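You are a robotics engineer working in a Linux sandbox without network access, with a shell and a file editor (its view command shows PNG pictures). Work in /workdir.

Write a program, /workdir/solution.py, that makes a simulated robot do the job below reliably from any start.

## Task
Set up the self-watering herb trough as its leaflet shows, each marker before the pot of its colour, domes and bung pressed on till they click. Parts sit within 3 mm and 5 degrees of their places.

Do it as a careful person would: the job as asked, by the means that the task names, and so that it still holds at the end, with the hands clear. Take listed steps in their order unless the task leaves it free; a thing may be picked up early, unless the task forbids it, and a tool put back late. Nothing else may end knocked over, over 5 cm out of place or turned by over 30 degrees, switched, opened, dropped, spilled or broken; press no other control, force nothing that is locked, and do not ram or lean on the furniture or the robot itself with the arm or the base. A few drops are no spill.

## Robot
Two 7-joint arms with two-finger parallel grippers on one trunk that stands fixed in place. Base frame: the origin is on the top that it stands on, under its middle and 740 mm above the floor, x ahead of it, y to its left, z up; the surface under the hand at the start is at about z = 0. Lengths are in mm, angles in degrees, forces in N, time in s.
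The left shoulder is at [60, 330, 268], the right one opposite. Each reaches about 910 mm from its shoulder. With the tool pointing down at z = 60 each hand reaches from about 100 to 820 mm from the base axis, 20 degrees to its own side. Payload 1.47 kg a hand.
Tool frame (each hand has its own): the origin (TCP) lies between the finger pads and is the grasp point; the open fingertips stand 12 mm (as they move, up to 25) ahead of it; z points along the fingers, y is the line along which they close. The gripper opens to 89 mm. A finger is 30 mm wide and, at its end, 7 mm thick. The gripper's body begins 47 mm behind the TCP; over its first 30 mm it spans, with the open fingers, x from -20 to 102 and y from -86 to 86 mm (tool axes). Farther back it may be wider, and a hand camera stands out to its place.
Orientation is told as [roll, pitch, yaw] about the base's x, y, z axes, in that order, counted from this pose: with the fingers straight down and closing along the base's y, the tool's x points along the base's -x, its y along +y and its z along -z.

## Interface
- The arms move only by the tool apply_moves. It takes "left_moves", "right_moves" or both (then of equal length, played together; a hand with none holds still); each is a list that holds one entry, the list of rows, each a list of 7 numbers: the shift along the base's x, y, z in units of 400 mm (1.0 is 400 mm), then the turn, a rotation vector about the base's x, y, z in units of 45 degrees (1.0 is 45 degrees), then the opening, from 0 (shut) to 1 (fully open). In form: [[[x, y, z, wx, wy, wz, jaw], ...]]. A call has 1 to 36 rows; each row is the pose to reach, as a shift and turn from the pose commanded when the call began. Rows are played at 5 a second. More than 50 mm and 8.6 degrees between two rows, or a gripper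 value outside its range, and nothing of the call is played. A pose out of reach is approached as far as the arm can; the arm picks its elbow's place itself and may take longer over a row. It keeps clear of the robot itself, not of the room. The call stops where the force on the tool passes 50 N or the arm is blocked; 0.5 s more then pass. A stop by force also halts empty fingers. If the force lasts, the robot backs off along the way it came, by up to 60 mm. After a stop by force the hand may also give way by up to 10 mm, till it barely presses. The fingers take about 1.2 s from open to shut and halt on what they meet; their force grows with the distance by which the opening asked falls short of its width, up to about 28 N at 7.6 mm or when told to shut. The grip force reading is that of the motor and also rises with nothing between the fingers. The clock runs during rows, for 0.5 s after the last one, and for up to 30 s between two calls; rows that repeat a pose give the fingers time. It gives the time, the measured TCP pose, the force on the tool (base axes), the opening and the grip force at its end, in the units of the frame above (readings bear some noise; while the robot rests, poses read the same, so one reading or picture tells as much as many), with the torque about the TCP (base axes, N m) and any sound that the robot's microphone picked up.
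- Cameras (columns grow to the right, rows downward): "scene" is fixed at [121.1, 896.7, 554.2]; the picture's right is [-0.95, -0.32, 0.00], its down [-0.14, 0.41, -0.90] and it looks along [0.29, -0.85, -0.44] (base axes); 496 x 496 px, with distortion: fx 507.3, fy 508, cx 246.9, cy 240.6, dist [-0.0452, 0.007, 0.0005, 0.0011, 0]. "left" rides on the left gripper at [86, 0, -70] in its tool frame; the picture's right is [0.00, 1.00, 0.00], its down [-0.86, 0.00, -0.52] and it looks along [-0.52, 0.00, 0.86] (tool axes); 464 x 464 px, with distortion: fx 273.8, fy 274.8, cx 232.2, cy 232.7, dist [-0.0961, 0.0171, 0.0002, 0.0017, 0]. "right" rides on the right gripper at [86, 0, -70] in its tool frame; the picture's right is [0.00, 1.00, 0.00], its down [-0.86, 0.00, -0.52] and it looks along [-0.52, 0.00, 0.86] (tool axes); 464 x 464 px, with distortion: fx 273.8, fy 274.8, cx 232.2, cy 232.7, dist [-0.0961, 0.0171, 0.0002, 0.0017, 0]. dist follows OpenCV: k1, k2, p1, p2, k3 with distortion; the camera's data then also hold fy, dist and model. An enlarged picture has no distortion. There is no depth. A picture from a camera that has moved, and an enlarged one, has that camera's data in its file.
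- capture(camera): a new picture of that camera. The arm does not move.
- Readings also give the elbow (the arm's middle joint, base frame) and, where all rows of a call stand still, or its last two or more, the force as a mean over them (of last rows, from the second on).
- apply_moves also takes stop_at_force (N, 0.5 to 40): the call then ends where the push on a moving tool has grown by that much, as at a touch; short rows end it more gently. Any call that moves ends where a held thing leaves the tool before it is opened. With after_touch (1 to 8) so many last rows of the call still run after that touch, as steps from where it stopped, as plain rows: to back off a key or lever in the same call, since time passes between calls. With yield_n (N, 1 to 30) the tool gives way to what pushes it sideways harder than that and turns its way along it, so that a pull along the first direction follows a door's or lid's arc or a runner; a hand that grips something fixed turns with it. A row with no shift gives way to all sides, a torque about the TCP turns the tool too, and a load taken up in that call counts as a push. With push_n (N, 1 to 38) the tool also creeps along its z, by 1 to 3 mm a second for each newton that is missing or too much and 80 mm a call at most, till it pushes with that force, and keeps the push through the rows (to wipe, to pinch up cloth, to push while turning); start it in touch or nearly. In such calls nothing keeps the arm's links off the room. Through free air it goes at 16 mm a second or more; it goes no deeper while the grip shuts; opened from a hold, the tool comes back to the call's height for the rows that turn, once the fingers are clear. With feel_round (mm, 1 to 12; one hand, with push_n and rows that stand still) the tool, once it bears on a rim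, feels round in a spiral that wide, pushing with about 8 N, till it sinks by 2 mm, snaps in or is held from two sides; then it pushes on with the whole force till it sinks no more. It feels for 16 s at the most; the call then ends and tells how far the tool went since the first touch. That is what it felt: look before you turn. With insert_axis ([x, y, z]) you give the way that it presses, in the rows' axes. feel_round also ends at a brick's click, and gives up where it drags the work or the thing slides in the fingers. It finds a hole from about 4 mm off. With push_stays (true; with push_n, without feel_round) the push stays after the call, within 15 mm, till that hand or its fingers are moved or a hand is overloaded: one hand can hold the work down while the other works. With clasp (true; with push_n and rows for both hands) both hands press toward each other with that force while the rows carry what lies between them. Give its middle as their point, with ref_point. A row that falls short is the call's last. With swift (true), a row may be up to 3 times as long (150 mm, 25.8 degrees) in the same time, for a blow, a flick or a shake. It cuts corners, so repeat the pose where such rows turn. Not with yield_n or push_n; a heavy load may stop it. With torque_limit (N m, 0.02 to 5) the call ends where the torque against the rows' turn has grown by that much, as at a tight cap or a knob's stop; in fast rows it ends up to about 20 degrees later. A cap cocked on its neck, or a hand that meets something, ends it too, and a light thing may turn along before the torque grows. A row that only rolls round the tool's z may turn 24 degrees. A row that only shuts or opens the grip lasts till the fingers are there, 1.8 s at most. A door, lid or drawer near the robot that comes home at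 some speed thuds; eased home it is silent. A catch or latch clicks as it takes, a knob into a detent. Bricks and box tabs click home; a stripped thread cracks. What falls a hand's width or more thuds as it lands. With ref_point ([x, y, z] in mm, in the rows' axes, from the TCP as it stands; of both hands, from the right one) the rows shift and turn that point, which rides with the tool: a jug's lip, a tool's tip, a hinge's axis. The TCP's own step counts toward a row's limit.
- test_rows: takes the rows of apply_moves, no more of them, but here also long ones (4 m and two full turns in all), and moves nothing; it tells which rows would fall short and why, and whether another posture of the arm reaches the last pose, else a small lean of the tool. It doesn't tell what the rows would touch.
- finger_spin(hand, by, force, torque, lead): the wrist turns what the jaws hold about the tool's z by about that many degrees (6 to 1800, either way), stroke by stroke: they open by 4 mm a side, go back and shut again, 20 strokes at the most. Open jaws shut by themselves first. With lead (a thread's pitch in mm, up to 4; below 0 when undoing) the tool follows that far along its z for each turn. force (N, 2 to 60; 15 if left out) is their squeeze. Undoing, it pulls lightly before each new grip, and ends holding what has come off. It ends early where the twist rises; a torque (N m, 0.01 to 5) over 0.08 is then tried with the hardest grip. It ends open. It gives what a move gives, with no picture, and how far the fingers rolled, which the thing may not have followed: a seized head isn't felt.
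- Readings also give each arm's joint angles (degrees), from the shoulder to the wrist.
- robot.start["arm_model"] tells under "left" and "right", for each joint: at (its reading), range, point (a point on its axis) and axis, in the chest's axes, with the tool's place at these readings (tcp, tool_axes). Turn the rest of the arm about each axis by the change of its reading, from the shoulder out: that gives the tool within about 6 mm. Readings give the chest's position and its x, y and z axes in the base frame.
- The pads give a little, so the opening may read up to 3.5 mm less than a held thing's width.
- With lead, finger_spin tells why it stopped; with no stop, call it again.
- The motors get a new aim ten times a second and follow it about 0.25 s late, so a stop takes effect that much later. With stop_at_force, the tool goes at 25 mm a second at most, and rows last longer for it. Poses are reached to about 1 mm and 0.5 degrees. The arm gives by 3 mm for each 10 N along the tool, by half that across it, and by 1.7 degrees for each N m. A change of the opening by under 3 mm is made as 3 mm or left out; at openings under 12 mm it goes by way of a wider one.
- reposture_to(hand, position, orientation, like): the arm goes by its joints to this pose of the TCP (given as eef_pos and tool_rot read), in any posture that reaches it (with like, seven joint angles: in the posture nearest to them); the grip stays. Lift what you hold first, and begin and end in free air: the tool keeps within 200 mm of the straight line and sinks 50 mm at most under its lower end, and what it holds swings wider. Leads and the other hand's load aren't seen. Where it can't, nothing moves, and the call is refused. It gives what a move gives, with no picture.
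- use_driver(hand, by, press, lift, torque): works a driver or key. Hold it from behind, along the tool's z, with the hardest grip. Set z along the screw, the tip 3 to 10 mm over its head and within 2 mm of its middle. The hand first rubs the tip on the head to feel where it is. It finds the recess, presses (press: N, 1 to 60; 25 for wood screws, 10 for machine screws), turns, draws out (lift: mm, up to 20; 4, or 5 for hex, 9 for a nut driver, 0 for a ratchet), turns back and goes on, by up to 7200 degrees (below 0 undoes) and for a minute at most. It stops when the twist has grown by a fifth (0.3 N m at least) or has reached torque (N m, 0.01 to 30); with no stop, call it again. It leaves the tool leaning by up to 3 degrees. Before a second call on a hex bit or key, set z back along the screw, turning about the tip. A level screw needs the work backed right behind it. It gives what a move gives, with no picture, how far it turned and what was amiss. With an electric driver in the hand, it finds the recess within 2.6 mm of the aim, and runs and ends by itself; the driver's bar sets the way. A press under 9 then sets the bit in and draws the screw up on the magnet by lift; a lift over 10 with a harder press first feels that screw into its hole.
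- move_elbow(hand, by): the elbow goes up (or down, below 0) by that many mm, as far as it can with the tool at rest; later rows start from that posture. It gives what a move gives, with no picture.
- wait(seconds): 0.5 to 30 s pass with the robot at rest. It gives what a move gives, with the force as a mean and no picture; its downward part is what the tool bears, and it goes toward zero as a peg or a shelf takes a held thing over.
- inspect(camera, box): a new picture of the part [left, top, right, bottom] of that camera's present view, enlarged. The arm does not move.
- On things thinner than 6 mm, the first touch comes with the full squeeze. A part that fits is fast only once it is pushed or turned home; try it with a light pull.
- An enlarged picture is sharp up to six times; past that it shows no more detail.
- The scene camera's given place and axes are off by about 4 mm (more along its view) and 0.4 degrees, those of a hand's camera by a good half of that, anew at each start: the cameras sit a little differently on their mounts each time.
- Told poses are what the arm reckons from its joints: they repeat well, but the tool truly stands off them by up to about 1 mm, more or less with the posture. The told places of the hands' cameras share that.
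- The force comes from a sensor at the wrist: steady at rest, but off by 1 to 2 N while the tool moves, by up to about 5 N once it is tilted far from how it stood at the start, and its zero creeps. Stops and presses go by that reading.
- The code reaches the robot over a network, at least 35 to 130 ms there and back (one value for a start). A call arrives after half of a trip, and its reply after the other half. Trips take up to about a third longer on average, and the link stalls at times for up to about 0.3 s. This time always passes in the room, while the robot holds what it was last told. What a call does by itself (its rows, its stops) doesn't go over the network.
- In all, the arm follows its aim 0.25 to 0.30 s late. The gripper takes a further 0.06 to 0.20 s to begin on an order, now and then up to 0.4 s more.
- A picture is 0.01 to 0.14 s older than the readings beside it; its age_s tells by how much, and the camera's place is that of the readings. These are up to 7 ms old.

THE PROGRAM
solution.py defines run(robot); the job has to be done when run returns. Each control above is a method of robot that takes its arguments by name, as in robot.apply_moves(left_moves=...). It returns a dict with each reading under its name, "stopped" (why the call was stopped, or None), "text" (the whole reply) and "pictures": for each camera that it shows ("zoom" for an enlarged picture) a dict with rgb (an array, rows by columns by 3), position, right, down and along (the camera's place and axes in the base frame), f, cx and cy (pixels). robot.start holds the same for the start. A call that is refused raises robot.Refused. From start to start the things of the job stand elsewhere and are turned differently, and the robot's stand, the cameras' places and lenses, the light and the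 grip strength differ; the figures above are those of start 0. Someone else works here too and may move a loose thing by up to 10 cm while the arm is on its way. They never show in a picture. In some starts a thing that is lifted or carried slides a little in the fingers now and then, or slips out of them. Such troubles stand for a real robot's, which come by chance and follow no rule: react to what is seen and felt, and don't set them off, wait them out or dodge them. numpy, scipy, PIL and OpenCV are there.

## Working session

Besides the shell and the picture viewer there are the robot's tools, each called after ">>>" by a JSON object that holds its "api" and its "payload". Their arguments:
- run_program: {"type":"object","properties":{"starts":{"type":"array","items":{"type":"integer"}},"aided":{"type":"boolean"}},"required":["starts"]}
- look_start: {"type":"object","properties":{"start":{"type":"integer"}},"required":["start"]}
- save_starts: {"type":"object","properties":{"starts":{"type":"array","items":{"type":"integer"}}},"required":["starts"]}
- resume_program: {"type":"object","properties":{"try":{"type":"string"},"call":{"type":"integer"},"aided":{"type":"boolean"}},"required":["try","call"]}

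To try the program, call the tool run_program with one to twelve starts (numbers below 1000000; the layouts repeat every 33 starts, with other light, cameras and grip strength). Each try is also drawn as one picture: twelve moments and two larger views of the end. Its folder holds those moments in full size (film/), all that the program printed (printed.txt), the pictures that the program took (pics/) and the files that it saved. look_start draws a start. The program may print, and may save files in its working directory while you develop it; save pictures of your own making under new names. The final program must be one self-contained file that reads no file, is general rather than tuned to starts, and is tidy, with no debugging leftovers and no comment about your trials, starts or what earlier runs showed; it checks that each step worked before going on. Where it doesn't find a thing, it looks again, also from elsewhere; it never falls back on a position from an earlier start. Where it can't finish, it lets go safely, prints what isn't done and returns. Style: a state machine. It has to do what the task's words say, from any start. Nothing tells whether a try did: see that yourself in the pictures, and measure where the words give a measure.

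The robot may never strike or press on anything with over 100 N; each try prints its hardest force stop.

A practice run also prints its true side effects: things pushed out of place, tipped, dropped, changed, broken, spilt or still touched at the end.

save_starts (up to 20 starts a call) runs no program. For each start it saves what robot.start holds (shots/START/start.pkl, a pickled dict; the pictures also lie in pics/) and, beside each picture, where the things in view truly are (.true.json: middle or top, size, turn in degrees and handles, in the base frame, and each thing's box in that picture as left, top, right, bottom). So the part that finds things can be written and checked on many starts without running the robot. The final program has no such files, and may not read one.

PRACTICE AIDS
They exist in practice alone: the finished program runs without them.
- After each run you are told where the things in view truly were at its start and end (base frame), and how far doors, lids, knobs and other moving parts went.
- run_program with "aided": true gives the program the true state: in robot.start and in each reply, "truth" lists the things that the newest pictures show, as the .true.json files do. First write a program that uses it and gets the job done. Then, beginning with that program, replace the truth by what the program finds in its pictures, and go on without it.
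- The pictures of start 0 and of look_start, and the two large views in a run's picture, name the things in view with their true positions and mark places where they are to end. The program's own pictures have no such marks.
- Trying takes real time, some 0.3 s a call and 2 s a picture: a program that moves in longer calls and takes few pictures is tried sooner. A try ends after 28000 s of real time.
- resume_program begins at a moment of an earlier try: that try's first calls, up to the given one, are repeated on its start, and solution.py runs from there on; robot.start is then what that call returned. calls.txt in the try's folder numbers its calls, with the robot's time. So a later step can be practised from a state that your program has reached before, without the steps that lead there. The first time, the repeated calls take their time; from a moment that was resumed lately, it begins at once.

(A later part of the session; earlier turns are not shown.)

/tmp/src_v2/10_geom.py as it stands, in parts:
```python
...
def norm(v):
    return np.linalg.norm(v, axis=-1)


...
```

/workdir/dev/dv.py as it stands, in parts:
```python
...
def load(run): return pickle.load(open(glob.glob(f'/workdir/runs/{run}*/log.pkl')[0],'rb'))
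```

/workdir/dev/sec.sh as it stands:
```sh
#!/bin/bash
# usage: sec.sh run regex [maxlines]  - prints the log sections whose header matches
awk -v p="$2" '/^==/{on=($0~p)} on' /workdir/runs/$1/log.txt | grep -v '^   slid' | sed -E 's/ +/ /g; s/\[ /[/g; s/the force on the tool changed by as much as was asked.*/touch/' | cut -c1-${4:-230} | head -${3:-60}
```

View /workdir/runs/016_start115/film.png

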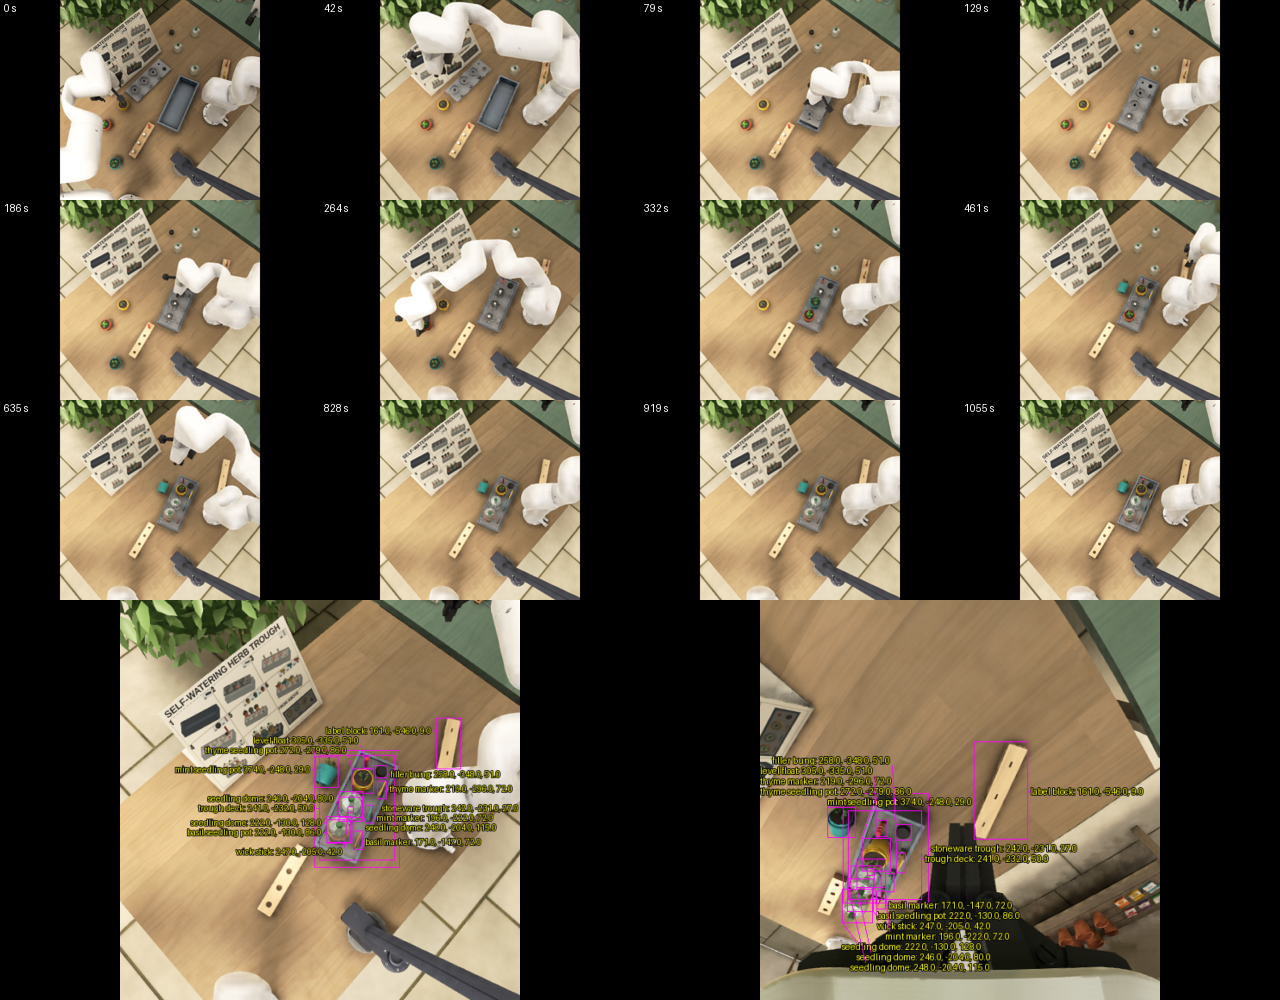

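```bash
cd /workdir; dev/sec.sh 016_start115 'thyme pot' 40; cat > dev/ovs.py <<'E'
import sys,cv2,numpy as np
r=sys.argv[1]; ims=[cv2.resize(cv2.imread(f'/workdir/runs/{r}/ov_{int(n):03d}.jpg'),(400,400)) for n in sys.argv[2:]]
c=4 if len(ims)>6 else 3 if len(ims)>4 else len(ims)
ims+=[ims[0]*0]*(-len(ims)%c)
cv2.imwrite('/tmp/a.png',np.vstack([np.hstack(ims[i:i+c]) for i in range(0,len(ims),c)]))
E
python dev/ovs.py 016_start115 51 54 56 57 60 63
```

```text
== thyme pot t=334.2 right cost 0.56 w 60 lean -0 polar [507. 39. 6.] [220. 14. -55.] q [-43. -13. -2. 103. -0. 91. 0.]
 sight pot #52 at [453.2 -9.2 0.1] d [0.3 -0.2 0.1] [0. 0.1 -0. ] sc 0.87 sh 0.82 TRUE err [0.3 -0.3 0.1] tilt 0.1/0
 r 344.5 n2 {'stop_at_force': 8} err [-0.5 0.2 0.2] [-0.1 0.1 -0.1] F [0.1 0.1 -0.1] op 75.6 0.1
 held pot #53 at [453.2 -9. 69.4] d [0.1 -0.1 0.4] [-0.2 0.3 -0. ] sc 0.75 sh 0.70 TRUE err [0.2 0.1 0.4] tilt 0.2/0
 sight deck #54 at [242.5 -230. 39.5] d [-0.1 0.7 -0.5] [0.1 -0. -0.3] sc 0.83 sh 0.91 TRUE err [0.5 -0. -0.5] tilt 0.1/0
 held pot #55 at [273.2 -277.1 134.8] d [0.1 0.1 0.3] [0.4 0.1 0. ] sc 0.68 sh 0.69 TRUE err [-0. -0. 0.8] tilt 0.4/1
 held pot #56 at [273.1 -277.2 82.4] d [-0. 0. 0.2] [0.3 0.1 -0. ] sc 0.72 sh 0.76 TRUE err [0.1 -0.2 0.4] tilt 0.1/0
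 r 361.4 n16 {'stop_at_force': 11} err [0.7 0.3 4.9] [-0.1 0.1 0. ] F [-0.7 -0.1 0.4] op 59.7 27.0 stopped in row 17 (right hand): touch
 in [0.6 0.2 0.9]
 sight pot #57 at [273.5 -276.2 48. ] d [0.5 0.6 0.6] [0.1 0. 0. ] sc 0.79 sh 0.73 TRUE err [-0.5 -0.3 0. ] tilt 0.2/0
 off [0.5 0.5 0.6]
 test every row is in reach
```

View /tmp/a.png

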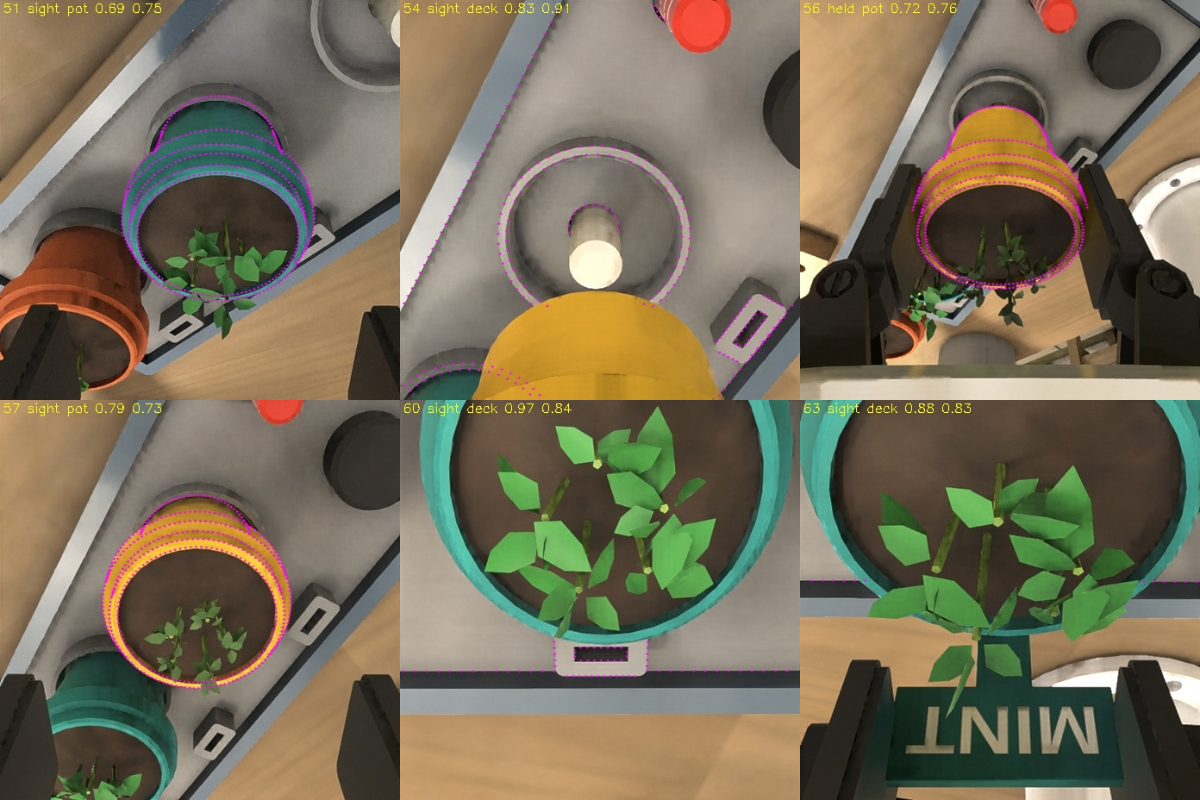

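```bash
cd /workdir; dev/sec.sh 016_start115 'thyme marker|basil marker' 40; python dev/ovs.py 016_start115 64 67 70 71 74 78;  grep -n -E "^ *(1[89][0-9]|2[0-6][0-9])" runs/016_start115/calls.txt | head -0; ls runs/016_start115/film
```

```text
== thyme marker t=405.9 right cost 1.66 w 46 lean 10 polar [237. -66. -86.] [170. 13. 5.] q [71. -55. -34. 162. -20. 82. 40.]
 sight marker #65 at [161.9 -545.6 4.2] d [2.1 -1. -0.8] [-0.1 -0.2 -0.2] sc 0.96 sh 0.99 TRUE err [0.8 0.5 -0.8] tilt 0.2/0
 r 421.5 n1 {'stop_at_force': 8} err [0. -0.1 0.3] [-0.1 0.3 -0. ] F [0. 0.2 0. ] op 61.9 0.0
 held marker #66 at [161.7 -545.8 74.5] d [-0.4 -0.2 0.1] [-0.1 0.2 0.5] sc 0.97 sh 1.00 TRUE err [0.6 0.3 -0.5] tilt 0.2/1
 sight deck #67 at [239.8 -230.4 39.4] d [-2.1 -2.3 -0.6] [-0. 0.1 0.1] sc 0.97 sh 1.00 TRUE err [-0.2 0.6 -0.6] tilt 0.1/0
 held marker #68 at [221.4 -292.2 132.5] d [0.9 0.3 -1.4] [-0.1 0.7 0.1] sc 0.88 sh 0.98 TRUE err [0.8 -0.1 -0.5] tilt 0.9/0
 held marker #69 at [218.7 -294.1 67.1] d [0.9 0.3 -1.4] [-0.1 0.6 0. ] sc 0.87 sh 0.99 TRUE err [0.7 0.9 0.1] tilt 0.1/0
 sight deck #70 at [241.4 -231.5 40.3] d [1.7 -1.1 0.3] [0. -0.1 0. ] sc 0.87 sh 0.78 TRUE err [1.4 -0.5 0.3] tilt 0.1/0
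 r 442.6 n10 {'stop_at_force': 11} err [0.8 0.2 3.6] [-0.1 0.4 0.1] F [-2.8 -0.1 9.2] op 46.0 22.5
 in [0.4 0.1 -0.4]
 sight marker #71 at [221.1 -295.6 47.4] d [0.1 -0. -0.8] [1.7 -5.3 -0. ] sc 0.87 sh 0.99 TRUE err [-0.2 0.7 -0.7] tilt 5.6/6
 off [-2.5 -0.9 -0.9]
== basil marker t=446.4 right cost 0.90 w 46 lean -0 polar [317. -64. -89.] [213. 59. 140.] q [56. -70. -37. 166. -31. 89. 28.]
 sight marker #72 at [198.6 -616.6 4.2] d [1.3 -1.2 -0.8] [-0. -0.1 0.6] sc 0.94 sh 0.97 TRUE err [-0.4 0.4 -0.8] tilt 0.1/0
 r 462.9 n1 {'stop_at_force': 8} err [0. -0.3 0.5] [-0.1 -0.3 0.1] F [-0.1 0.3 0.1] op 61.9 0.0
 held marker #73 at [198.7 -616.1 73.6] d [-0.1 0. -0.2] [-0.2 0.4 0.1] sc 0.92 sh 0.99 TRUE err [-0. -0.1 -1.4] tilt 0.6/0
 sight deck #74 at [241.2 -232.2 39.3] d [-0.2 -0.8 -0.7] [-0.2 -0.1 -0.2] sc 0.93 sh 0.95 TRUE err [0.2 -0.2 -0.7] tilt 0.2/0
 held marker #75 at [170.8 -148.3 128. ] d [0. -0.2 -6.6] [-0.5 0.5 0.4] sc 0.73 sh 0.91 TRUE err [0.8 -0.1 -1. ] tilt 0.4/1
 held marker #76 at [170.2 -148.7 67.2] d [0. 0. 0.1] [0.1 -0.3 -0.2] sc 0.91 sh 1.00 TRUE err [0. 0.4 -1.8] tilt 0.5/1
 sight deck #77 at [241.1 -232. 38.8] d [-0.2 0.3 -1.2] [-0.1 0.1 0.1] sc 0.82 sh 0.98 TRUE err [0.2 -0. -1.2] tilt 0.2/0
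 r 494.4 n10 {'stop_at_force': 11} err [0.1 0.8 4. ] [0.1 -0.1 -0. ] F [-0.2 -0.4 0.2] op 46.0 27.7 stopped in row 12 (right hand): touch
 in [0.2 1. -0. ]
 sight marker #78 at [170.7 -147.4 46.7] d [0.3 1. 0. ] [0.2 0. 0. ] sc 0.86 sh 0.97 TRUE err [-0.2 0.6 -1.3] tilt 0.2/0
 off [0.3 0.9 0. ]
00_0s.png
01_42s.png
02_79s.png
03_129s.png
04_186s.png
05_264s.png
06_332s.png
07_461s.png
08_635s.png
09_828s.png
10_919s.png
11_1055s.png
```

View /tmp/a.png

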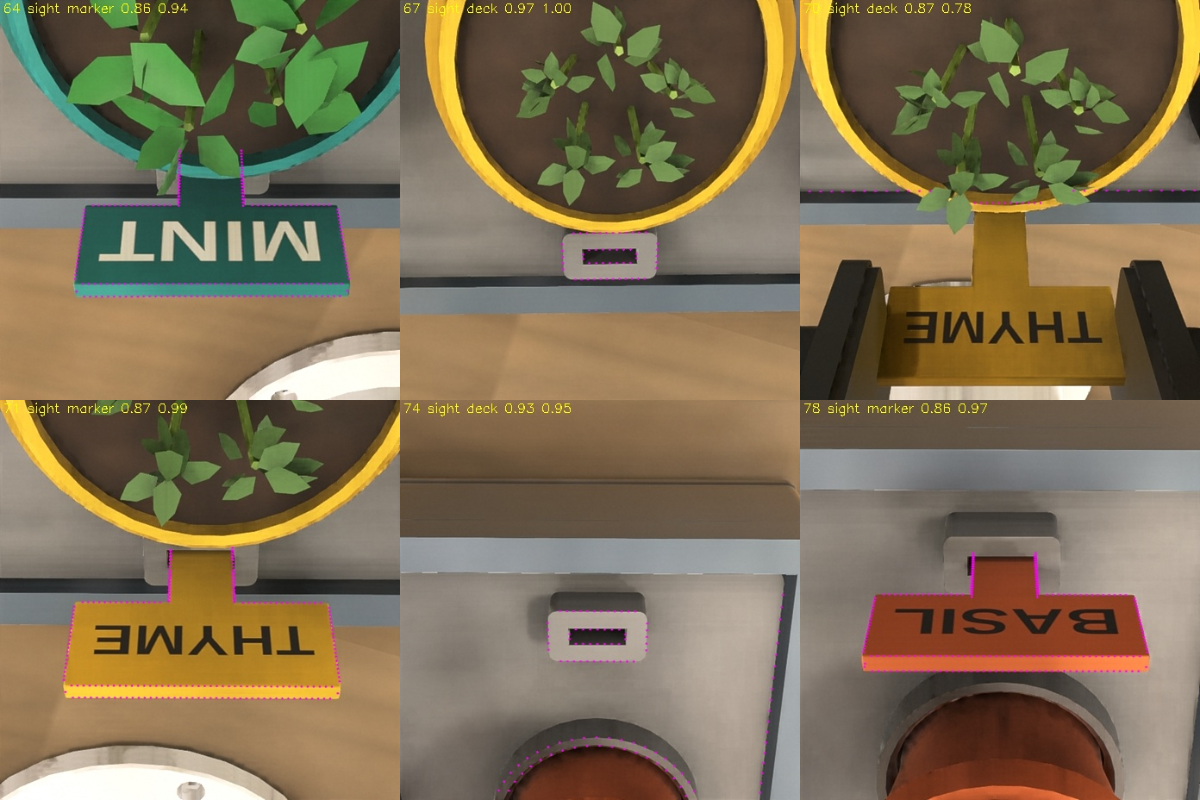

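```bash
cd /workdir; awk '{ if (NR>=205 && NR<=250) print }' runs/016_start115/calls.txt | cut -c1-110 | grep -v inspect | head -50; python - <<'E'
import pickle,numpy as np
np.set_printoptions(precision=1,suppress=True,linewidth=200)
L=pickle.load(open('/workdir/runs/016_start115/log.pkl','rb'))
E
cat runs/016_start115/printed.txt | cut -c1-200
```

```text
206 374.5 s apply_moves
207 376.6 s apply_moves
208 378.5 s apply_moves
209 379.9 s apply_moves
210 381.4 s apply_moves
212 389.9 s apply_moves
213 392.6 s apply_moves
216 394.6 s apply_moves
218 397.1 s apply_moves
219 402.4 s apply_moves
220 404.1 s apply_moves
221 405.9 s apply_moves
223 415.3 s apply_moves
224 417.8 s apply_moves
226 419.4 s apply_moves
227 421.5 s apply_moves
228 423.4 s apply_moves
229 424.9 s apply_moves
230 426.4 s apply_moves
232 434.7 s apply_moves
233 437.2 s apply_moves
236 439.1 s apply_moves
238 442.6 s apply_moves
239 444.5 s apply_moves
240 446.4 s apply_moves
242 450.8 s apply_moves
243 453.4 s reposture_to
244 459.1 s apply_moves
246 460.8 s apply_moves
247 462.9 s apply_moves
248 465.3 s apply_moves
249 466.8 s apply_moves
250 468.2 s apply_moves
Not done: dome, dome
|de feel |wi |wi |wi |fl |bu [fell short] |bpo |mpo |tpo |mma(c4) feel |tma |bma slide7/1 |do [fell short] |do verify>survey incomplete incomplete |do verify>survey incomplete incomplete choose>survey
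```

```bash
cd /workdir; for r in runs/01[56]_*; do echo -n "${r:9} "; awk '/^==/{on=($0~/marker/); if(on){match($0,/lean -?[0-9]+/); l=substr($0,RSTART+5,RLENGTH-5)}} on&&/^     [lr] /{match($0,/F \[[^]]*\]/); f=substr($0,RSTART+2,RLENGTH-2)} on&&/sight marker/{t=$NF} on&&/^   off/{printf "| l%s F%s t%s ",l,f,t}' $r/log.txt | sed -E 's/ +/ /g'; echo; done
```

```text
start0 | l15 F[-0.9 -1.7 6. ] t2.7/6 | l15 F[-0.2 -0.8 4.9] t3.6/3 | l15 F[-0.6 -1.5 6.9] t5.9/6 
start34 | l-0 F[-0.4 -2.9 7.1] t0.2/0 | l-0 F[-0.5 -1.2 6.5] t0.3/0 | l-0 F[-0.3 -1. 4.9] t2.0/2 
start35 | l10 F[-0.1 -0.2 1. ] t0.9/2 | l-0 F[-0.6 -2. 6.1] t5.3/6 | l-0 F[ 0. -0.7 0.5] t0.3/0 
start101 | l10 F[ 0.5 -0.3 -0.6] t5.4/6 | l-0 F[ 0.7 0.1 -0.4] t1.3/1 | l-0 F[ 0.4 0.6 -0.1] t0.2/0 
start103 | l10 F[-0.8 -0.1 1.3] t1.2/1 | l-0 F[-0.6 -0.2 1.5] t0.1/0 | l-0 F[-0.5 -0.9 4.1] t5.0/5 
start104 | l10 F[-0.8 0.1 1.3] t0.5/0 | l10 F[0.2 0. 0.9] t1.2/1 | l15 F[0.1 0.4 1. ] t0.2/0 
start105 
start106 | l-12 F[ 0.2 -0.1 -1.7] t0.9/0 | l10 F[-0.1 -0.5 0.4] t0.3/0 | l10 F[ 0.3 -0.5 0.6] t5.6/6 
start108 
start110 | l10 F[-0.4 0.6 0.8] t5.2/6 | l10 F[-0.2 0.5 0. ] t0.6/1 | l10 F[-0.3 0.2 0.3] t0.7/1 
start111 | l-12 F[-1. 0.4 1.1] t5.3/6 | l-0 F[-0.7 1. 1.1] t0.1/0 | l-0 F[-0.6 0.6 1.2] t0.4/1 
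start112 | l15 F[-0.7 -0.6 0.2] t2.6/3 | l15 F[-0.9 -0.5 0.5] t5.6/6 | l15 F[-0.6 -0.4 0.1] t1.7/2 
start113 | l10 F[-3.8 1.7 8.3] t1.4/6 | l10 F[-0.7 0.5 0.3] t3.2/4 | l-0 F[-0.8 -0.1 0.4] t1.4/6 
start114 
start115 | l15 F[-0.2 0.3 0.4] t0.3/0 | l10 F[-2.8 -0.1 9.2] t5.6/6 | l-0 F[-0.2 -0.4 0.2] t0.2/0 
```

```bash
cd /workdir; cp solution.py /tmp/sol_dev.py; cat > solution.py <<'E'
def run(robot):
    r=robot.capture(camera='scene')
    print(r['clock'],[(t['centre'],t['tilt']) for t in r['truth'] if t['name'].startswith('mint seed')])
E
```

```text
(no output)
```

>>> {"api": "resume_program", "payload": {"try": "016_start115", "call": 230, "aided": true}}

```text
start 115: the program crashed; ended at 427 s after 1 calls; force stops 0; side effects: ht thyme label is still touched; picture: runs/017_start115/film.png
truly, at the start (base frame, mm): stoneware trough middle [241.0, -231.0, 27.0], turned 109.0 degrees; trough deck middle [474.0, -224.0, 10.0], turned -89.0 degrees; wick stick middle [229.0, 124.0, 39.0], turned -77.0 degrees; basil seedling pot middle [438.0, 133.0, 38.0], turned -101.0 degrees; basil marker middle [198.0, -617.0, 29.0], turned -62.0 degrees; wick stick middle [240.0, 76.0, 39.0], turned -77.0 degrees; mint seedling pot middle [256.0, 229.0, 38.0], turned 95.0 degrees; mint marker middle [124.0, -475.0, 29.0], turned -62.0 degrees; wick stick middle [252.0, 27.0, 39.0], turned -77.0 degrees; thyme seedling pot middle [453.0, -9.0, 38.0], turned 23.0 degrees; thyme marker middle [161.0, -546.0, 29.0], turned -62.0 degrees; level float middle [264.0, -22.0, 48.0], turned -77.0 degrees; seedling dome middle [315.0, -454.0, 32.0], turned -149.0 degrees; seedling dome middle [492.0, -503.0, 32.0], turned 58.0 degrees; seedling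 dome middle [489.0, -671.0, 32.0], turned 93.0 degrees; filler bung middle [605.0, -568.0, 11.0], turned 175.0 degrees
truly, at the end (base frame, mm): stoneware trough middle [242.0, -231.0, 27.0], turned 109.0 degrees; trough deck middle [240.0, -231.0, 50.0], turned -71.0 degrees; basil seedling pot middle [221.0, -128.0, 86.0], turned -98.0 degrees; basil marker middle [199.0, -617.0, 29.0], turned -62.0 degrees; mint seedling pot middle [246.0, -204.0, 86.0], turned 99.0 degrees; mint marker middle [195.0, -220.0, 72.0], turned 109.0 degrees; thyme seedling pot middle [271.0, -277.0, 86.0], turned -59.0 degrees; thyme marker middle [161.0, -546.0, 99.0], turned -62.0 degrees; level float middle [304.0, -334.0, 51.0], turned -146.0 degrees; seedling dome middle [315.0, -454.0, 32.0], turned -149.0 degrees; seedling dome middle [492.0, -503.0, 32.0], turned 58.0 degrees; seedling dome middle [489.0, -671.0, 32.0], turned 93.0 degrees; filler bung middle [258.0, -347.0, 51.0], turned -121.0 degrees; label block middle [161.0, -546.0, 9.0], turned -62.0 degrees
Traceback (most recent call last):
  File "solution.py", line 3, in run
    print(r['clock'],[(t['centre'],t['tilt']) for t in r['truth'] if t['name'].startswith('mint seed')])
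          ~^^^^^^^^^
KeyError: 'clock'
```

```bash
cd /workdir; cat > solution.py <<'E'
def run(robot):
    r=robot.capture(camera='scene')
E
```

```text
(no output)
```

>>> {"api": "resume_program", "payload": {"try": "016_start115", "call": 242}}

```text
start 115: the program ran to its end; ended at 451 s after 1 calls; force stops 0; side effects: none; picture: runs/018_start115/film.png
truly, at the start (base frame, mm): stoneware trough middle [241.0, -231.0, 27.0], turned 109.0 degrees; trough deck middle [474.0, -224.0, 10.0], turned -89.0 degrees; wick stick middle [229.0, 124.0, 39.0], turned -77.0 degrees; basil seedling pot middle [438.0, 133.0, 38.0], turned -101.0 degrees; basil marker middle [198.0, -617.0, 29.0], turned -62.0 degrees; wick stick middle [240.0, 76.0, 39.0], turned -77.0 degrees; mint seedling pot middle [256.0, 229.0, 38.0], turned 95.0 degrees; mint marker middle [124.0, -475.0, 29.0], turned -62.0 degrees; wick stick middle [252.0, 27.0, 39.0], turned -77.0 degrees; thyme seedling pot middle [453.0, -9.0, 38.0], turned 23.0 degrees; thyme marker middle [161.0, -546.0, 29.0], turned -62.0 degrees; level float middle [264.0, -22.0, 48.0], turned -77.0 degrees; seedling dome middle [315.0, -454.0, 32.0], turned -149.0 degrees; seedling dome middle [492.0, -503.0, 32.0], turned 58.0 degrees; seedling dome middle [489.0, -671.0, 32.0], turned 93.0 degrees; filler bung middle [605.0, -568.0, 11.0], turned 175.0 degrees
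truly, at the end (base frame, mm): stoneware trough middle [242.0, -231.0, 27.0], turned 109.0 degrees; trough deck middle [241.0, -232.0, 50.0], turned -71.0 degrees; basil seedling pot middle [222.0, -130.0, 86.0], turned -98.0 degrees; basil marker middle [199.0, -617.0, 29.0], turned -62.0 degrees; mint seedling pot middle [247.0, -205.0, 86.0], turned 99.0 degrees; mint marker middle [196.0, -221.0, 72.0], turned 109.0 degrees; thyme seedling pot middle [272.0, -278.0, 86.0], turned -59.0 degrees; thyme marker middle [221.0, -296.0, 72.0], turned 109.0 degrees; level float middle [305.0, -334.0, 51.0], turned -146.0 degrees; seedling dome middle [315.0, -454.0, 32.0], turned -149.0 degrees; seedling dome middle [492.0, -503.0, 32.0], turned 58.0 degrees; seedling dome middle [489.0, -671.0, 32.0], turned 93.0 degrees; filler bung middle [258.0, -348.0, 51.0], turned -121.0 degrees; label block middle [161.0, -546.0, 9.0], turned -62.0 degrees
```

>>> {"api": "resume_program", "payload": {"try": "016_start115", "call": 243}}

```text
start 115: the program ran to its end; ended at 454 s after 1 calls; force stops 0; side effects: none; picture: runs/019_start115/film.png
truly, at the start (base frame, mm): stoneware trough middle [241.0, -231.0, 27.0], turned 109.0 degrees; trough deck middle [474.0, -224.0, 10.0], turned -89.0 degrees; wick stick middle [229.0, 124.0, 39.0], turned -77.0 degrees; basil seedling pot middle [438.0, 133.0, 38.0], turned -101.0 degrees; basil marker middle [198.0, -617.0, 29.0], turned -62.0 degrees; wick stick middle [240.0, 76.0, 39.0], turned -77.0 degrees; mint seedling pot middle [256.0, 229.0, 38.0], turned 95.0 degrees; mint marker middle [124.0, -475.0, 29.0], turned -62.0 degrees; wick stick middle [252.0, 27.0, 39.0], turned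 -77.0 degrees; thyme seedling pot middle [453.0, -9.0, 38.0], turned 23.0 degrees; thyme marker middle [161.0, -546.0, 29.0], turned -62.0 degrees; level float middle [264.0, -22.0, 48.0], turned -77.0 degrees; seedling dome middle [315.0, -454.0, 32.0], turned -149.0 degrees; seedling dome middle [492.0, -503.0, 32.0], turned 58.0 degrees; seedling dome middle [489.0, -671.0, 32.0], turned 93.0 degrees; filler bung middle [605.0, -568.0, 11.0], turned 175.0 degrees
truly, at the end (base frame, mm): stoneware trough middle [242.0, -231.0, 27.0], turned 109.0 degrees; trough deck middle [241.0, -232.0, 50.0], turned -71.0 degrees; basil seedling pot middle [222.0, -130.0, 86.0], turned -98.0 degrees; basil marker middle [199.0, -617.0, 29.0], turned -62.0 degrees; mint seedling pot middle [247.0, -205.0, 86.0], turned 99.0 degrees; mint marker middle [196.0, -221.0, 72.0], turned 109.0 degrees; thyme seedling pot middle [272.0, -278.0, 86.0], turned -59.0 degrees; thyme marker middle [221.0, -296.0, 72.0], turned 109.0 degrees; level float middle [305.0, -334.0, 51.0], turned -146.0 degrees; seedling dome middle [315.0, -454.0, 32.0], turned -149.0 degrees; seedling dome middle [492.0, -503.0, 32.0], turned 58.0 degrees; seedling dome middle [489.0, -671.0, 32.0], turned 93.0 degrees; filler bung middle [258.0, -348.0, 51.0], turned -121.0 degrees; label block middle [161.0, -546.0, 9.0], turned -62.0 degrees
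```

```bash
cd /workdir; python - <<'E'
import pickle,numpy as np
np.set_printoptions(precision=0,suppress=True,linewidth=200)
M=pickle.load(open('/workdir/runs/016_start115/moves.pkl','rb'))
k=[i for i,m in enumerate(M) if abs(m[3][0,3]-198)<15 and abs(m[3][1,3]+616)<15][0]
for m in M[k-4:k+1]: print(m[0],m[1][:3,3],m[3][:3,3],m[5],m[8])
E
grep -c . runs/016_start115/calls.txt; sed -n 240,246p runs/016_start115/calls.txt
```

```text
right [ 221. -293.  123.] [ 224. -294.  104.] None [ 54. -64. -47. 173. -40.  78.  28.]
right [ 224. -294.  104.] [ 224. -294.  104.] None [ 53. -64. -47. 173. -40.  78.  28.]
right [ 224. -294.  104.] [ 223. -295.  165.] None [ 56. -70. -37. 166. -31.  89.  28.]
right [ 223. -295.  165.] [ 343. -613.  400.] None [ 46. -43. -56. 100. -36. 104.  34.]
right [ 343. -613.  399.] [ 198. -615.  123.] None [-65. -20.   0. 156.   0.  44.  88.]
582
240 446.4 s apply_moves
241 446.5 s inspect
242 450.8 s apply_moves
243 453.4 s reposture_to
244 459.1 s apply_moves
245 459.2 s inspect
246 460.8 s apply_moves
```

```bash
cd /workdir; cp /tmp/sol_dev.py solution.py
dev/sec.sh 016_start101 'deck' 12; grep stock runs/016_start101/log.txt | cut -c1-80; echo; dev/sec.sh 016_start111 'dome' 24 | tail -14;  echo; dev/sec.sh 016_start111 'basil marker' 24 330
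```

```text
== deck t=45.8 right cost 1.19 w 54 lean -0 polar [449. 39. -22.] [310. 60. -61.] q [-28. -34. 2. 119. 1. 95. -1.]
 sight deck #0 at [395.8 -71.4 -0.2] d [0.2 0.1 -0.2] [0.1 0.1 0. ] sc 0.96 sh 0.99 TRUE err [-0.2 0.6 -0.2] tilt 0.1/0
 r 62.7 n1 {'stop_at_force': 8} err [0. -0. 5.6] [0.1 -0.2 0.2] F [0.4 -0.2 1.5] op 69.8 0.4 stopped in row 2 (right hand): touch
 >>> take -> back_off t=62.7
 >>> back_off -> survey t=65.3
 stock True trough(196,-81,-106) deck(417,-13,-89) leaflet(595,-75,-90) basilpot(558,258,0) mintpot(166,433,0) thymepot(467,204,-0) dome(423,-270,0) dome(527,-469,-0) dome(55,-560,0) float(363,178,0) bung(472,-380,-0) basilmarker(
== deck t=115.0 right cost 1.29 w 54 lean -0 polar [504. 43. 124.] [310. 60. 89.] q [-43. -14. -2. 103. -0. 91. 0.]
 sight deck #1 at [416.9 -13.1 -0.2] d [0.2 -0.1 -0.2] [0. -0.1 0.1] sc 0.96 sh 0.99 TRUE err [-0.1 -0.1 -0.2] tilt 0.1/0
 r 129.9 n1 {'stop_at_force': 8} err [0. -0.3 0.1] [-0.1 0.1 0.1] F [0.3 0.2 -0.5] op 69.8 0.0
 held deck #2 at [416.6 -12.8 69.6] d [0.1 -0. -0.3] [-0. -0.1 -0. ] sc 0.84 sh 0.90 TRUE err [0.6 0.1 -0.4] tilt 0.2/0
 sight trough #3 at [197. -80.2 -1.6] d [0.6 1. -1.6] [-0. -0.2 0. ] sc 0.87 sh 0.95 TRUE err [0.9 0.8 -2.1] tilt 0.2/0
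 held deck #4 at [196.8 -81.6 108. ] d [0.1 -0.1 -0.3] [-0.1 -0.1 -0. ] sc 0.82 sh 0.90 TRUE err [-0.3 0.4 -0. ] tilt 0.4/0
   stock True trough(196,-81,-106) deck(396,-71,-88) leaflet(594,-76,-90) basilp
   stock True trough(196,-81,-106) deck(417,-13,-89) leaflet(595,-75,-90) basilp

 off [-0.1 -0.9 2.1]
 l 633.0 n7 {'stop_at_force': 4} err [0. 0. 6.8] [-0.3 -0.1 -0. ] F [-0.9 0.1 0.9] op 0.0 22.3 stopped in row 7 (left hand): touch
 l 635.3 n6 {'push_n': 15} err [1.6 -0.5 -0.5] [0.1 -0.2 -0.1] F [-3.5 0.6 15.2] op 0.0 22.0
 pressed [1.7 0.1 -1.3] [-0.1 0.4 0.1]
 l 637.6 n6 {'push_n': 24} err [2.1 -1.5 -0.8] [0.2 -0.4 -0.2] F [-4.9 2.7 24.8] op 0.0 21.5 heard: snap
 pressed [2.9 0.9 -0.9] [-0. 0.6 0.2]
 l 639.4 n4 err [-3.1 2.1 -12.4] [0. 0.5 0.2] F [-0.4 -0.1 0.2] op 0.0 23.1
== dome t=639.4 left cost 0.54 w 16 lean -0 polar [558. -45. 0.] [249. -34. 1.] q [10. -65. 8. 158. 8. 86. -2.]
 sight dome #88 at [454. -65.2 -1.5] d [-0.1 -0.2 -1.5] [-0. 0.1 -0. ] sc 0.68 sh 0.85 TRUE err [0. -0.1 -2. ] tilt 0.1/0
 l 649.0 n1 {'stop_at_force': 8} err [0.8 -0.3 0. ] [0.2 0.1 0.1] F [-0.5 0. 0.3] op 31.9 0.0
 >>> take -> back_off t=650.9
 >>> back_off -> survey t=654.0
 stock True trough(264,163,-63) leaflet(645,176,-90) dome(164,-148,0) dome(416,-2,-0)
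== dome t=703.1 left cost 0.49 w 16 lean -0 polar [487. -43. -2.] [249. -34. 1.] q [-43. -14. -2. 103. -0. 91. 0.]

== basil marker t=360.2 left cost 1.91 w 46 lean -12 polar [628. -72. -113.] [157. -36. -117.] q [10. -28. 29. 151. 17. 55. -21.]
 l 367.6 n23 err [-0.6 -0.5 65.5] [0.2 -0.1 -0.2] F [-0.6 0.2 0.3] op 62.3 0.0 left hand out of reach, approached as far as the arm can: row 22 (row 22: the arm would meet the other arm; short by 31.0 mm and 0.0 degrees)
 sight marker #58 at [253.3 -266.2 3.4] d [0.6 -0.3 -1.6] [-0. -0.9 0.7] sc 0.95 sh 0.99 TRUE err [-0.1 0.8 -1.6] tilt 0.9/1
 l 368.7 n3 err [-0.3 0. 107.3] [0.1 -0.1 -0.8] F [-0.6 0. 0.3] op 62.3 0.0 left hand out of reach, approached as far as the arm can: row 1 (row 1: the arm would meet the other arm; short by 36.0 mm and 0.0 degrees)
 >>> take -> back_off t=368.7
 >>> back_off -> survey t=371.4
 stock True trough(264,163,-63) leaflet(645,169,-90) dome(357,-91,0) dome(453,-65,-0) dome(164,-148,0) basilmarker(252,-265,86) mintmarker(261,-107,86) thymemarker(256,-188,85)
== basil marker t=426.6 left cost 1.93 w 46 lean -12 polar [627. -72. -112.] [156. -36. -116.] q [-43. -14. -1. 103. -0. 91. 0.]
 sight marker #59 at [253.8 -266.2 3.4] d [1.5 -0.9 -1.6] [0.1 -1. 0.5] sc 0.96 sh 0.97 TRUE err [0.3 0.8 -1.6] tilt 1.0/1
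 l 441.7 n1 {'stop_at_force': 8} err [-0.3 0.2 0. ] [-0.1 -0.1 0. ] F [-0.7 0. 0.5] op 61.5 0.2
 held marker #60 at [253.7 -266.2 73.8] d [0.3 -0.1 -0.1] [-0.1 -0.9 -0. ] sc 0.91 sh 0.95 TRUE err [-0.6 0.9 -1.2] tilt 0.9/1
 l 448.1 n17 err [71.8 -504.2 -43.7] [0.1 -0.8 -30.8] F [-0.5 0. 0.5] op 46.1 23.2 left hand out of reach, approached as far as the arm can: row 1 (row 1: the arm would meet the other arm; short by 17.0 mm and 0.0 degrees)
 sight deck #61 at [258.1 156.9 40. ] d [-6. -6. 0.] [0. 0. 0.] sc 0.00 sh 0.00 TRUE err [-6.9 -7.1 0. ] tilt 0.0/0
 sight deck #62 at [244.1 142.9 40. ] d [-20. -20. 0.] [0. 0. 0.] sc 0.00 sh 0.00 TRUE err [-20.9 -21.1 0. ] tilt 0.0/0
 >>> aim -> survey t=448.1
 stock True trough(264,163,-63) leaflet(645,175,-90) dome(357,-91,-0) dome(454,-65,-0) dome(164,-148,0) mintmarker(263,-107,86) thymemarker(259,-187,87)
 >>> survey -> carry t=489.9
 sight deck #63 at [264.7 164.4 38.6] d [0.3 1.6 -1.4] [0. 0.1 -0.1] sc 0.92 sh 0.92 TRUE err [-0.3 0.4 -1.4] tilt 0.1/0
 held marker #64 at [182.1 234.8 134.3] d [0.1 0.1 0. ] [0.3 -0.5 -0.1] sc 0.65 sh 0.94 TRUE err [0.1 -0.2 -1.7] tilt 0.1/1
 held marker #65 at [182.1 236.7 66.6] d [0.3 0.1 -0.2] [0.3 -0.8 0. ] sc 0.91 sh 0.99 TRUE err [0. -0.2 -1.4] tilt 0.3/1
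 sight deck #66 at [264.9 164.1 38.6] d [0.3 -0.3 -1.4] [-0.1 0.1 0.1] sc 0.80 sh 1.00 TRUE err [-0.1 0.1 -1.4] tilt 0.2/0
 l 513.1 n10 {'stop_at_force': 11} err [0.6 -0.3 4. ] [0.1 -0.1 0.1] F [-1. 0.4 1.1] op 46.1 23.3 stopped in row 12 (left hand): touch
 in [0.7 -0.2 -0. ]
 sight marker #67 at [183.3 236.7 46.4] d [0.7 0.2 -0.3] [3. -4.6 -0. ] sc 0.84 sh 0.98 TRUE err [-0.5 0.5 -1.7] tilt 5.3/6
```

```bash
cd /workdir; dev/sec.sh 016_start105 'deck' 24; echo; dev/sec.sh 016_start108 'basil marker' 10 330; echo; dev/sec.sh 016_start114 'basil marker' 14 330
```

```text
== deck t=46.2 right cost 1.64 w 54 lean 10 polar [398. 36. 118.] [174. 64. 24.] q [-27. -34. 1. 119. 1. 95. -1.]
 sight deck #0 at [367.9 -120.1 -1.1] d [0.3 -0.6 -1.1] [-0.1 -0. 0.1] sc 0.96 sh 0.97 TRUE err [-0.1 -1. -1.1] tilt 0.1/0
 r 69.3 n1 {'stop_at_force': 8} err [-0. -0.2 -0.2] [0. 0.1 0.2] F [-0.1 -0.3 0.6] op 69.5 0.1
 held deck #1 at [367.6 -119.6 68.9] d [-0.1 0.1 -0.3] [-0.1 -0. -0.1] sc 0.83 sh 0.82 TRUE err [0.6 -0.5 -1.1] tilt 0.4/0
 sight trough #2 at [113.3 -168.7 -1.9] d [4.3 0.4 -1.9] [-0.1 0. 0. ] sc 0.85 sh 0.94 TRUE err [4.4 0.3 -2.4] tilt 0.1/0
 held deck #3 at [109.2 -169. 107.7] d [0. 0.1 -0.3] [-0. 0. -0.1] sc 0.80 sh 0.86 TRUE err [0.2 -0. -1.3] tilt 0.2/0
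 held deck #4 at [113.8 -169. 59.3] d [0. 0.1 -0.3] [-0.1 0. -0.1] sc 0.83 sh 0.89 TRUE err [-0.2 0. -0.7] tilt 0.3/0
 r 83.4 n11 {'stop_at_force': 11} err [1.3 0.7 13.8] [0.4 -1. -0. ] F [-0.6 -0.4 -0.3] op 52.0 16.8 stopped in row 9 (right hand): touch
 in [1.9 1. 9.4]
 r 95.0 n1 {'push_n': 10, 'feel_round': 3, 'insert_axis': [0, 0, -1]} err [4.1 -6.9 0. ] [0.4 0.7 0.7] F [1.7 7.3 4.9] op 52.4 17.3 the right tool went since the first touch: [4.6, -7.1, 0.4]
 r 96.2 n6 {'stop_at_force': 11} err [-0.3 -0.2 12.8] [-0. -0.3 -0.1] F [-0.7 0.8 -2.1] op 52.4 17.1 stopped in row 3 (right hand): touch
 in [5.4 -6.2 9.7]
 >>> insert -> check_grip t=97.7
 >>> check_grip -> carry t=98.9
 sight trough #5 at [110.8 -175.2 -1.9] d [-2.6 -6.5 -1.9] [0. 0.1 0.4] sc 0.82 sh 0.92 TRUE err [2.8 -0.2 -2.4] tilt 0.1/0
 held deck #6 at [114. -168. 105.] d [0.2 0.9 -1.3] [-1.8 -1.1 -0.4] sc 0.63 sh 0.54 TRUE err [-0.2 0.4 0. ] tilt 2.1/2
 held deck #7 at [110.6 -175.4 58.7] d [0.3 1. -1.7] [-1.7 -1.5 -0.3] sc 0.70 sh 0.62 TRUE err [-0.5 -0.4 -0.3] tilt 0.3/1
 r 105.0 n11 {'stop_at_force': 11} err [1.1 0.8 13.6] [0.6 -1. -0.1] F [-1. -1.1 1.2] op 52.4 17.5 stopped in row 8 (right hand): touch
 in [1.7 1.2 9.2]
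 r 122.0 n1 {'push_n': 10, 'feel_round': 3, 'insert_axis': [0, 0, -1]} err [0.2 -1.7 -0.2] [-0.9 0.4 -0.5] F [-2.9 -9.4 8. ] op 52.4 17.2 the right tool went since the first touch: [0.7, -2.4, -0.3]
 r 123.1 n5 {'stop_at_force': 11} err [0.6 -1.2 12.3] [-0.7 0.4 -0.5] F [-0.8 -2.6 -0.4] op 52.4 17.0 stopped in row 3 (right hand): touch
 in [2.1 -0.7 9.5]
 >>> insert -> check_grip t=124.6
 >>> check_grip -> carry t=125.8

== basil marker t=373.1 right cost 1.43 w 46 lean 10 polar [184. -11. 3.] [565. 70. 88.] q [-43. -14. -2. 103. -0. 91. 0.]
 sight marker #58 at [237.4 -365.6 4.2] d [0.7 -1.4 -0.8] [-0.1 -1.2 0.3] sc 0.94 sh 1.00 TRUE err [-0.1 0.4 -0.8] tilt 1.2/1
 r 381.1 n1 {'stop_at_force': 8} err [-0.2 0.1 -0.2] [0.1 0.1 -0.1] F [-0.7 0.6 0.7] op 62.0 0.2
 held marker #59 at [237.3 -366. 74.5] d [0.6 -0.3 -0.2] [-0.4 -1.9 -0.1] sc 0.95 sh 1.00 TRUE err [-0.5 0.2 -1.5] tilt 2.0/1
 r 397.2 n43 err [19.3 -20.4 10.1] [0. 0. -4.9] F [-0.9 0.4 0.4] op 46.0 27.9 right hand out of reach, approached as far as the arm can: row 5 (row 5: the arm would meet the other arm; short by 5.0 mm and 1.0 degrees)
 sight deck #60 at [256.3 89.4 40.2] d [-0.6 0.3 0.2] [0.8 0. 0.1] sc 0.89 sh 0.92 TRUE err [-0.7 0.2 0.2] tilt 0.8/0
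 held marker #61 at [278.1 178.1 144.6] d [-0.7 0.5 0. ] [1. 1.5 -0.2] sc 0.93 sh 0.99 TRUE err [0. 0.2 -1.4] tilt 0.2/1
 r 398.5 n2 err [18.3 -18.6 73.7] [-1. -0.1 -5.1] F [-0.6 0.5 0.3] op 46.0 27.6 right hand out of reach, approached as far as the arm can: row 1 (row 1: the arm would meet the other arm; short by 39.0 mm and 3.0 degrees)
 >>> aim -> check_grip t=398.5
 >>> check_grip -> carry t=399.8

== basil marker t=429.2 right cost 2.96 w 46 lean 15 polar [173. 29. -32.] [581. 74. -68.] q [-44. -14. -1. 103. -0. 90. 0.]
 sight marker #58 at [206.1 -246.2 4.7] d [0.5 -0.3 -0.3] [0.1 -1.3 0.5] sc 0.96 sh 0.99 TRUE err [0.5 0.8 -0.3] tilt 1.3/1
 r 438.1 n1 {'stop_at_force': 8} err [-0.5 -0.2 0.1] [0.2 -0.1 0.2] F [0.2 0. -0.1] op 62.1 0.0
 held marker #59 at [206.6 -246.2 73.7] d [1.1 0. -0.4] [0. -2. 0.1] sc 0.95 sh 1.00 TRUE err [0.9 0.9 -0.3] tilt 1.7/1
 sight deck #60 at [263.1 130.9 39.6] d [-0.7 0.9 -0.4] [0.1 -0.4 -0.1] sc 0.90 sh 0.89 TRUE err [-1. 0.9 -0.4] tilt 0.4/0
 held marker #61 at [213.6 228. 134. ] d [1.1 0.2 -0.4] [0.4 -2.1 0.1] sc 0.95 sh 1.00 TRUE err [-0.3 -0. -0. ] tilt 0.1/1
 held marker #62 at [213.7 228.7 67.2] d [0.9 0.2 -0.4] [0.4 -1.7 -0.1] sc 0.59 sh 0.82 TRUE err [-0.3 0.7 -0.8] tilt 0.1/1
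 sight deck #63 at [261.4 129. 40. ] d [-2. -2. 0.] [0. 0. 0.] sc 0.00 sh 0.00 TRUE err [-2.6 -1. 0. ] tilt 0.0/0
 >>> insert -> check_grip t=449.7
 >>> check_grip -> carry t=451.2
 sight deck #64 at [263.7 130.6 39.6] d [0.3 -0.3 -0.4] [0.1 -0.3 -0. ] sc 0.91 sh 0.93 TRUE err [-0.3 0.6 -0.4] tilt 0.3/0
 held marker #65 at [214.4 228.5 134.1] d [0.9 0.1 -0.5] [0.4 -2.2 0.1] sc 0.96 sh 1.00 TRUE err [0.1 0.4 0.1] tilt 0.7/0
 held marker #66 at [214.5 228. 67.4] d [1. 0.2 -0.2] [0.4 -1.4 -0.2] sc 0.61 sh 0.76 TRUE err [0.6 0.1 -0.6] tilt 0.3/1
 sight deck #67 at [261.9 128.7 40. ] d [-2. -2. 0.] [0. 0. 0.] sc 0.00 sh 0.00 TRUE err [-2.1 -1.3 0. ] tilt 0.0/0
```

```bash
cd /workdir; python - <<'E'
import pickle,numpy as np
np.set_printoptions(precision=0,suppress=True,linewidth=200)
for r in (108,111,106):
    M=pickle.load(open(f'/workdir/runs/016_start{r}/moves.pkl','rb'))
    last={}; n=0
    for m in M:
        if m[5]=='fell short' and np.linalg.norm(m[3][:3,3]-m[2][:3,3])>25 and n<3:
            n+=1; o=last['left' if m[0]=='right' else 'right']
            print(r,m[0],'from',m[1][:3,3],'at',m[3][:3,3],'z',m[3][:3,2]*100,'x',m[3][:3,0]*100,'q',m[8],'| other',o[3][:3,3],o[8])
        last[m[0]]=m
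E
grep -h -o -E "row [0-9]+: [a-z ;]+" runs/016*/log.txt | sed -E 's/row [0-9]+//' | sort | uniq -c; cat dev/kin.py | cut -c1-220; python -c "
import pickle;s=pickle.load(open('/workdir/shots/0/start.pkl','rb'));print(s['arm_model']['left'])" | cut -c1-900
```

```text
108 right from [ 240. -366.  129.] at [274. 180. 198.] z [ 18. -10. -98.] x [-87.  45. -21.] q [ 32.  27.  48.  96. -33.  73. -62.] | other [342. 613. 400.] [-38. -14.  -6. 103.  -1.  90.   1.]
108 right from [274. 180. 198.] at [272. 181. 197.] z [ 18. -10. -98.] x [-87.  45. -21.] q [ 32.  27.  48.  96. -33.  73. -62.] | other [342. 613. 400.] [-38. -14.  -6. 103.  -1.  90.   1.]
108 right from [273. 181. 197.] at [273. 181. 197.] z [ 18. -10. -98.] x [-87.  45. -21.] q [ 32.  27.  48.  96. -33.  73. -62.] | other [342. 613. 400.] [-38. -14.  -6. 103.  -1.  90.   1.]
111 left from [304. 121. 165.] at [ 257. -267.  190.] z [-21.   2. -98.] x [-98.   8.  21.] q [  44.   45.   40.   68.  -16.   80. -105.] | other [ 342. -613.  399.] [-65. -14.  16. 103.   4.  91.  -4.]
111 left from [ 257. -267.  190.] at [ 257. -266.  190.] z [-21.   2. -98.] x [-98.   7.  21.] q [  44.   44.   40.   68.  -16.   80. -105.] | other [ 342. -613.  399.] [-65. -14.  16. 103.   4.  91.  -4.]
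111 left from [ 258. -266.  128.] at [ 258. -267.  145.] z [-21.   1. -98.] x [-98.   6.  21.] q [  39.   49.   46.   73.  -22.   74. -102.] | other [ 343. -613.  400.] [-36. -14.  -8. 103.  -2.  91.   2.]
106 left from [343. 613. 400.] at [ 241. -216.  131.] z [-20.  -2. -98.] x [-97. -10.  20.] q [ 30.  37.  48.  95. -17.  62. -94.] | other [ 342. -613.  400.] [-29. -14. -13. 103.  -3.  91.   3.]
106 left from [ 222. -230.  110.] at [ 222. -230.  110.] z [-21.  -1. -98.] x [-98.  -7.  21.] q [ 33.  41.  46.  94. -19.  60. -93.] | other [ 342. -613.  400.] [-29. -14. -13. 103.  -3.  91.   3.]
     16 : the arm would meet the other arm; short by 
class Kin:
    def __init__(s,m,chest):
        s.at=np.array(m['at']); s.lim=np.array(m['range']); s.pt=np.array(m['point'])+chest; s.ax=np.array(m['axis']); s.ax/=np.linalg.norm(s.ax,axis=1)[:,None]
        s.tcp=np.array(m['tcp'])+chest; s.R=np.array(m['tool_axes']).T
    def fk(s,q):
        R=np.eye(3);t=np.zeros(3);P=[];A=[]
        for i,Ri in enumerate(Rot.from_rotvec(s.ax*(np.array(q)-s.at)[:,None],degrees=True).as_matrix()):
            P.append(R@s.pt[i]+t);A.append(R@s.ax[i])
            t=t+R@(s.pt[i]-Ri@s.pt[i]);R=R@Ri
        return R@s.tcp+t,R@s.R,np.array(P),np.array(A)
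    def ik(s,p,R,q0,w=np.ones(7)):
        q=np.array(q0,float)
        for _ in range(100):
            t,Rt,P,A=s.fk(q); e=np.r_[(p-t)/300,Rot.from_matrix(R@Rt.T).as_rotvec()]
            if np.abs(e).max()<1e-4: return q
            J=np.vstack([np.cross(A,t-P).T/300,A.T])*w
            d=w*(J.T@np.linalg.solve(J@J.T+1e-5*np.eye(6),e)); q+=np.degrees(d*min(1,.3/np.abs(d).max()))
        return None
{'at': [61.9, -31.91, -24.52, 124.8, -12.59, 84.79, -138.25], 'range': [[-175.0, 175.0], [-116.0, 118.0], [-175.0, 175.0], [-3.0, 181.0], [-175.0, 175.0], [-95.0, 178.0], [-175.0, 175.0]], 'point': [[60.0, 330.0, 0.0], [60.0, 330.0, 0.0], [-12.9, 466.6, 248.8], [25.4, 441.1, 274.0], [295.8, 221.5, 318.6], [295.8, 221.5, 318.6], [352.3, 170.5, 221.7]], 'axis': [[0.0, 0.0, -1.0], [0.8821, 0.4711, 0.0], [0.249, -0.4662, -0.8489], [0.6366, 0.7393, -0.2193], [-0.7414, 0.665, 0.0897], [0.6676, 0.7446, -0.0022], [0.0006, 0.0024, 1.0]], 'slides': [False, False, False, False, False, False, False], 'tcp': [352.2, 170.2, 71.9], 'tool_axes': [[-1.0, 0.0023, 0.0006], [0.0023, 1.0, -0.0024], [-0.0006, -0.0024, -1.0]]}
```

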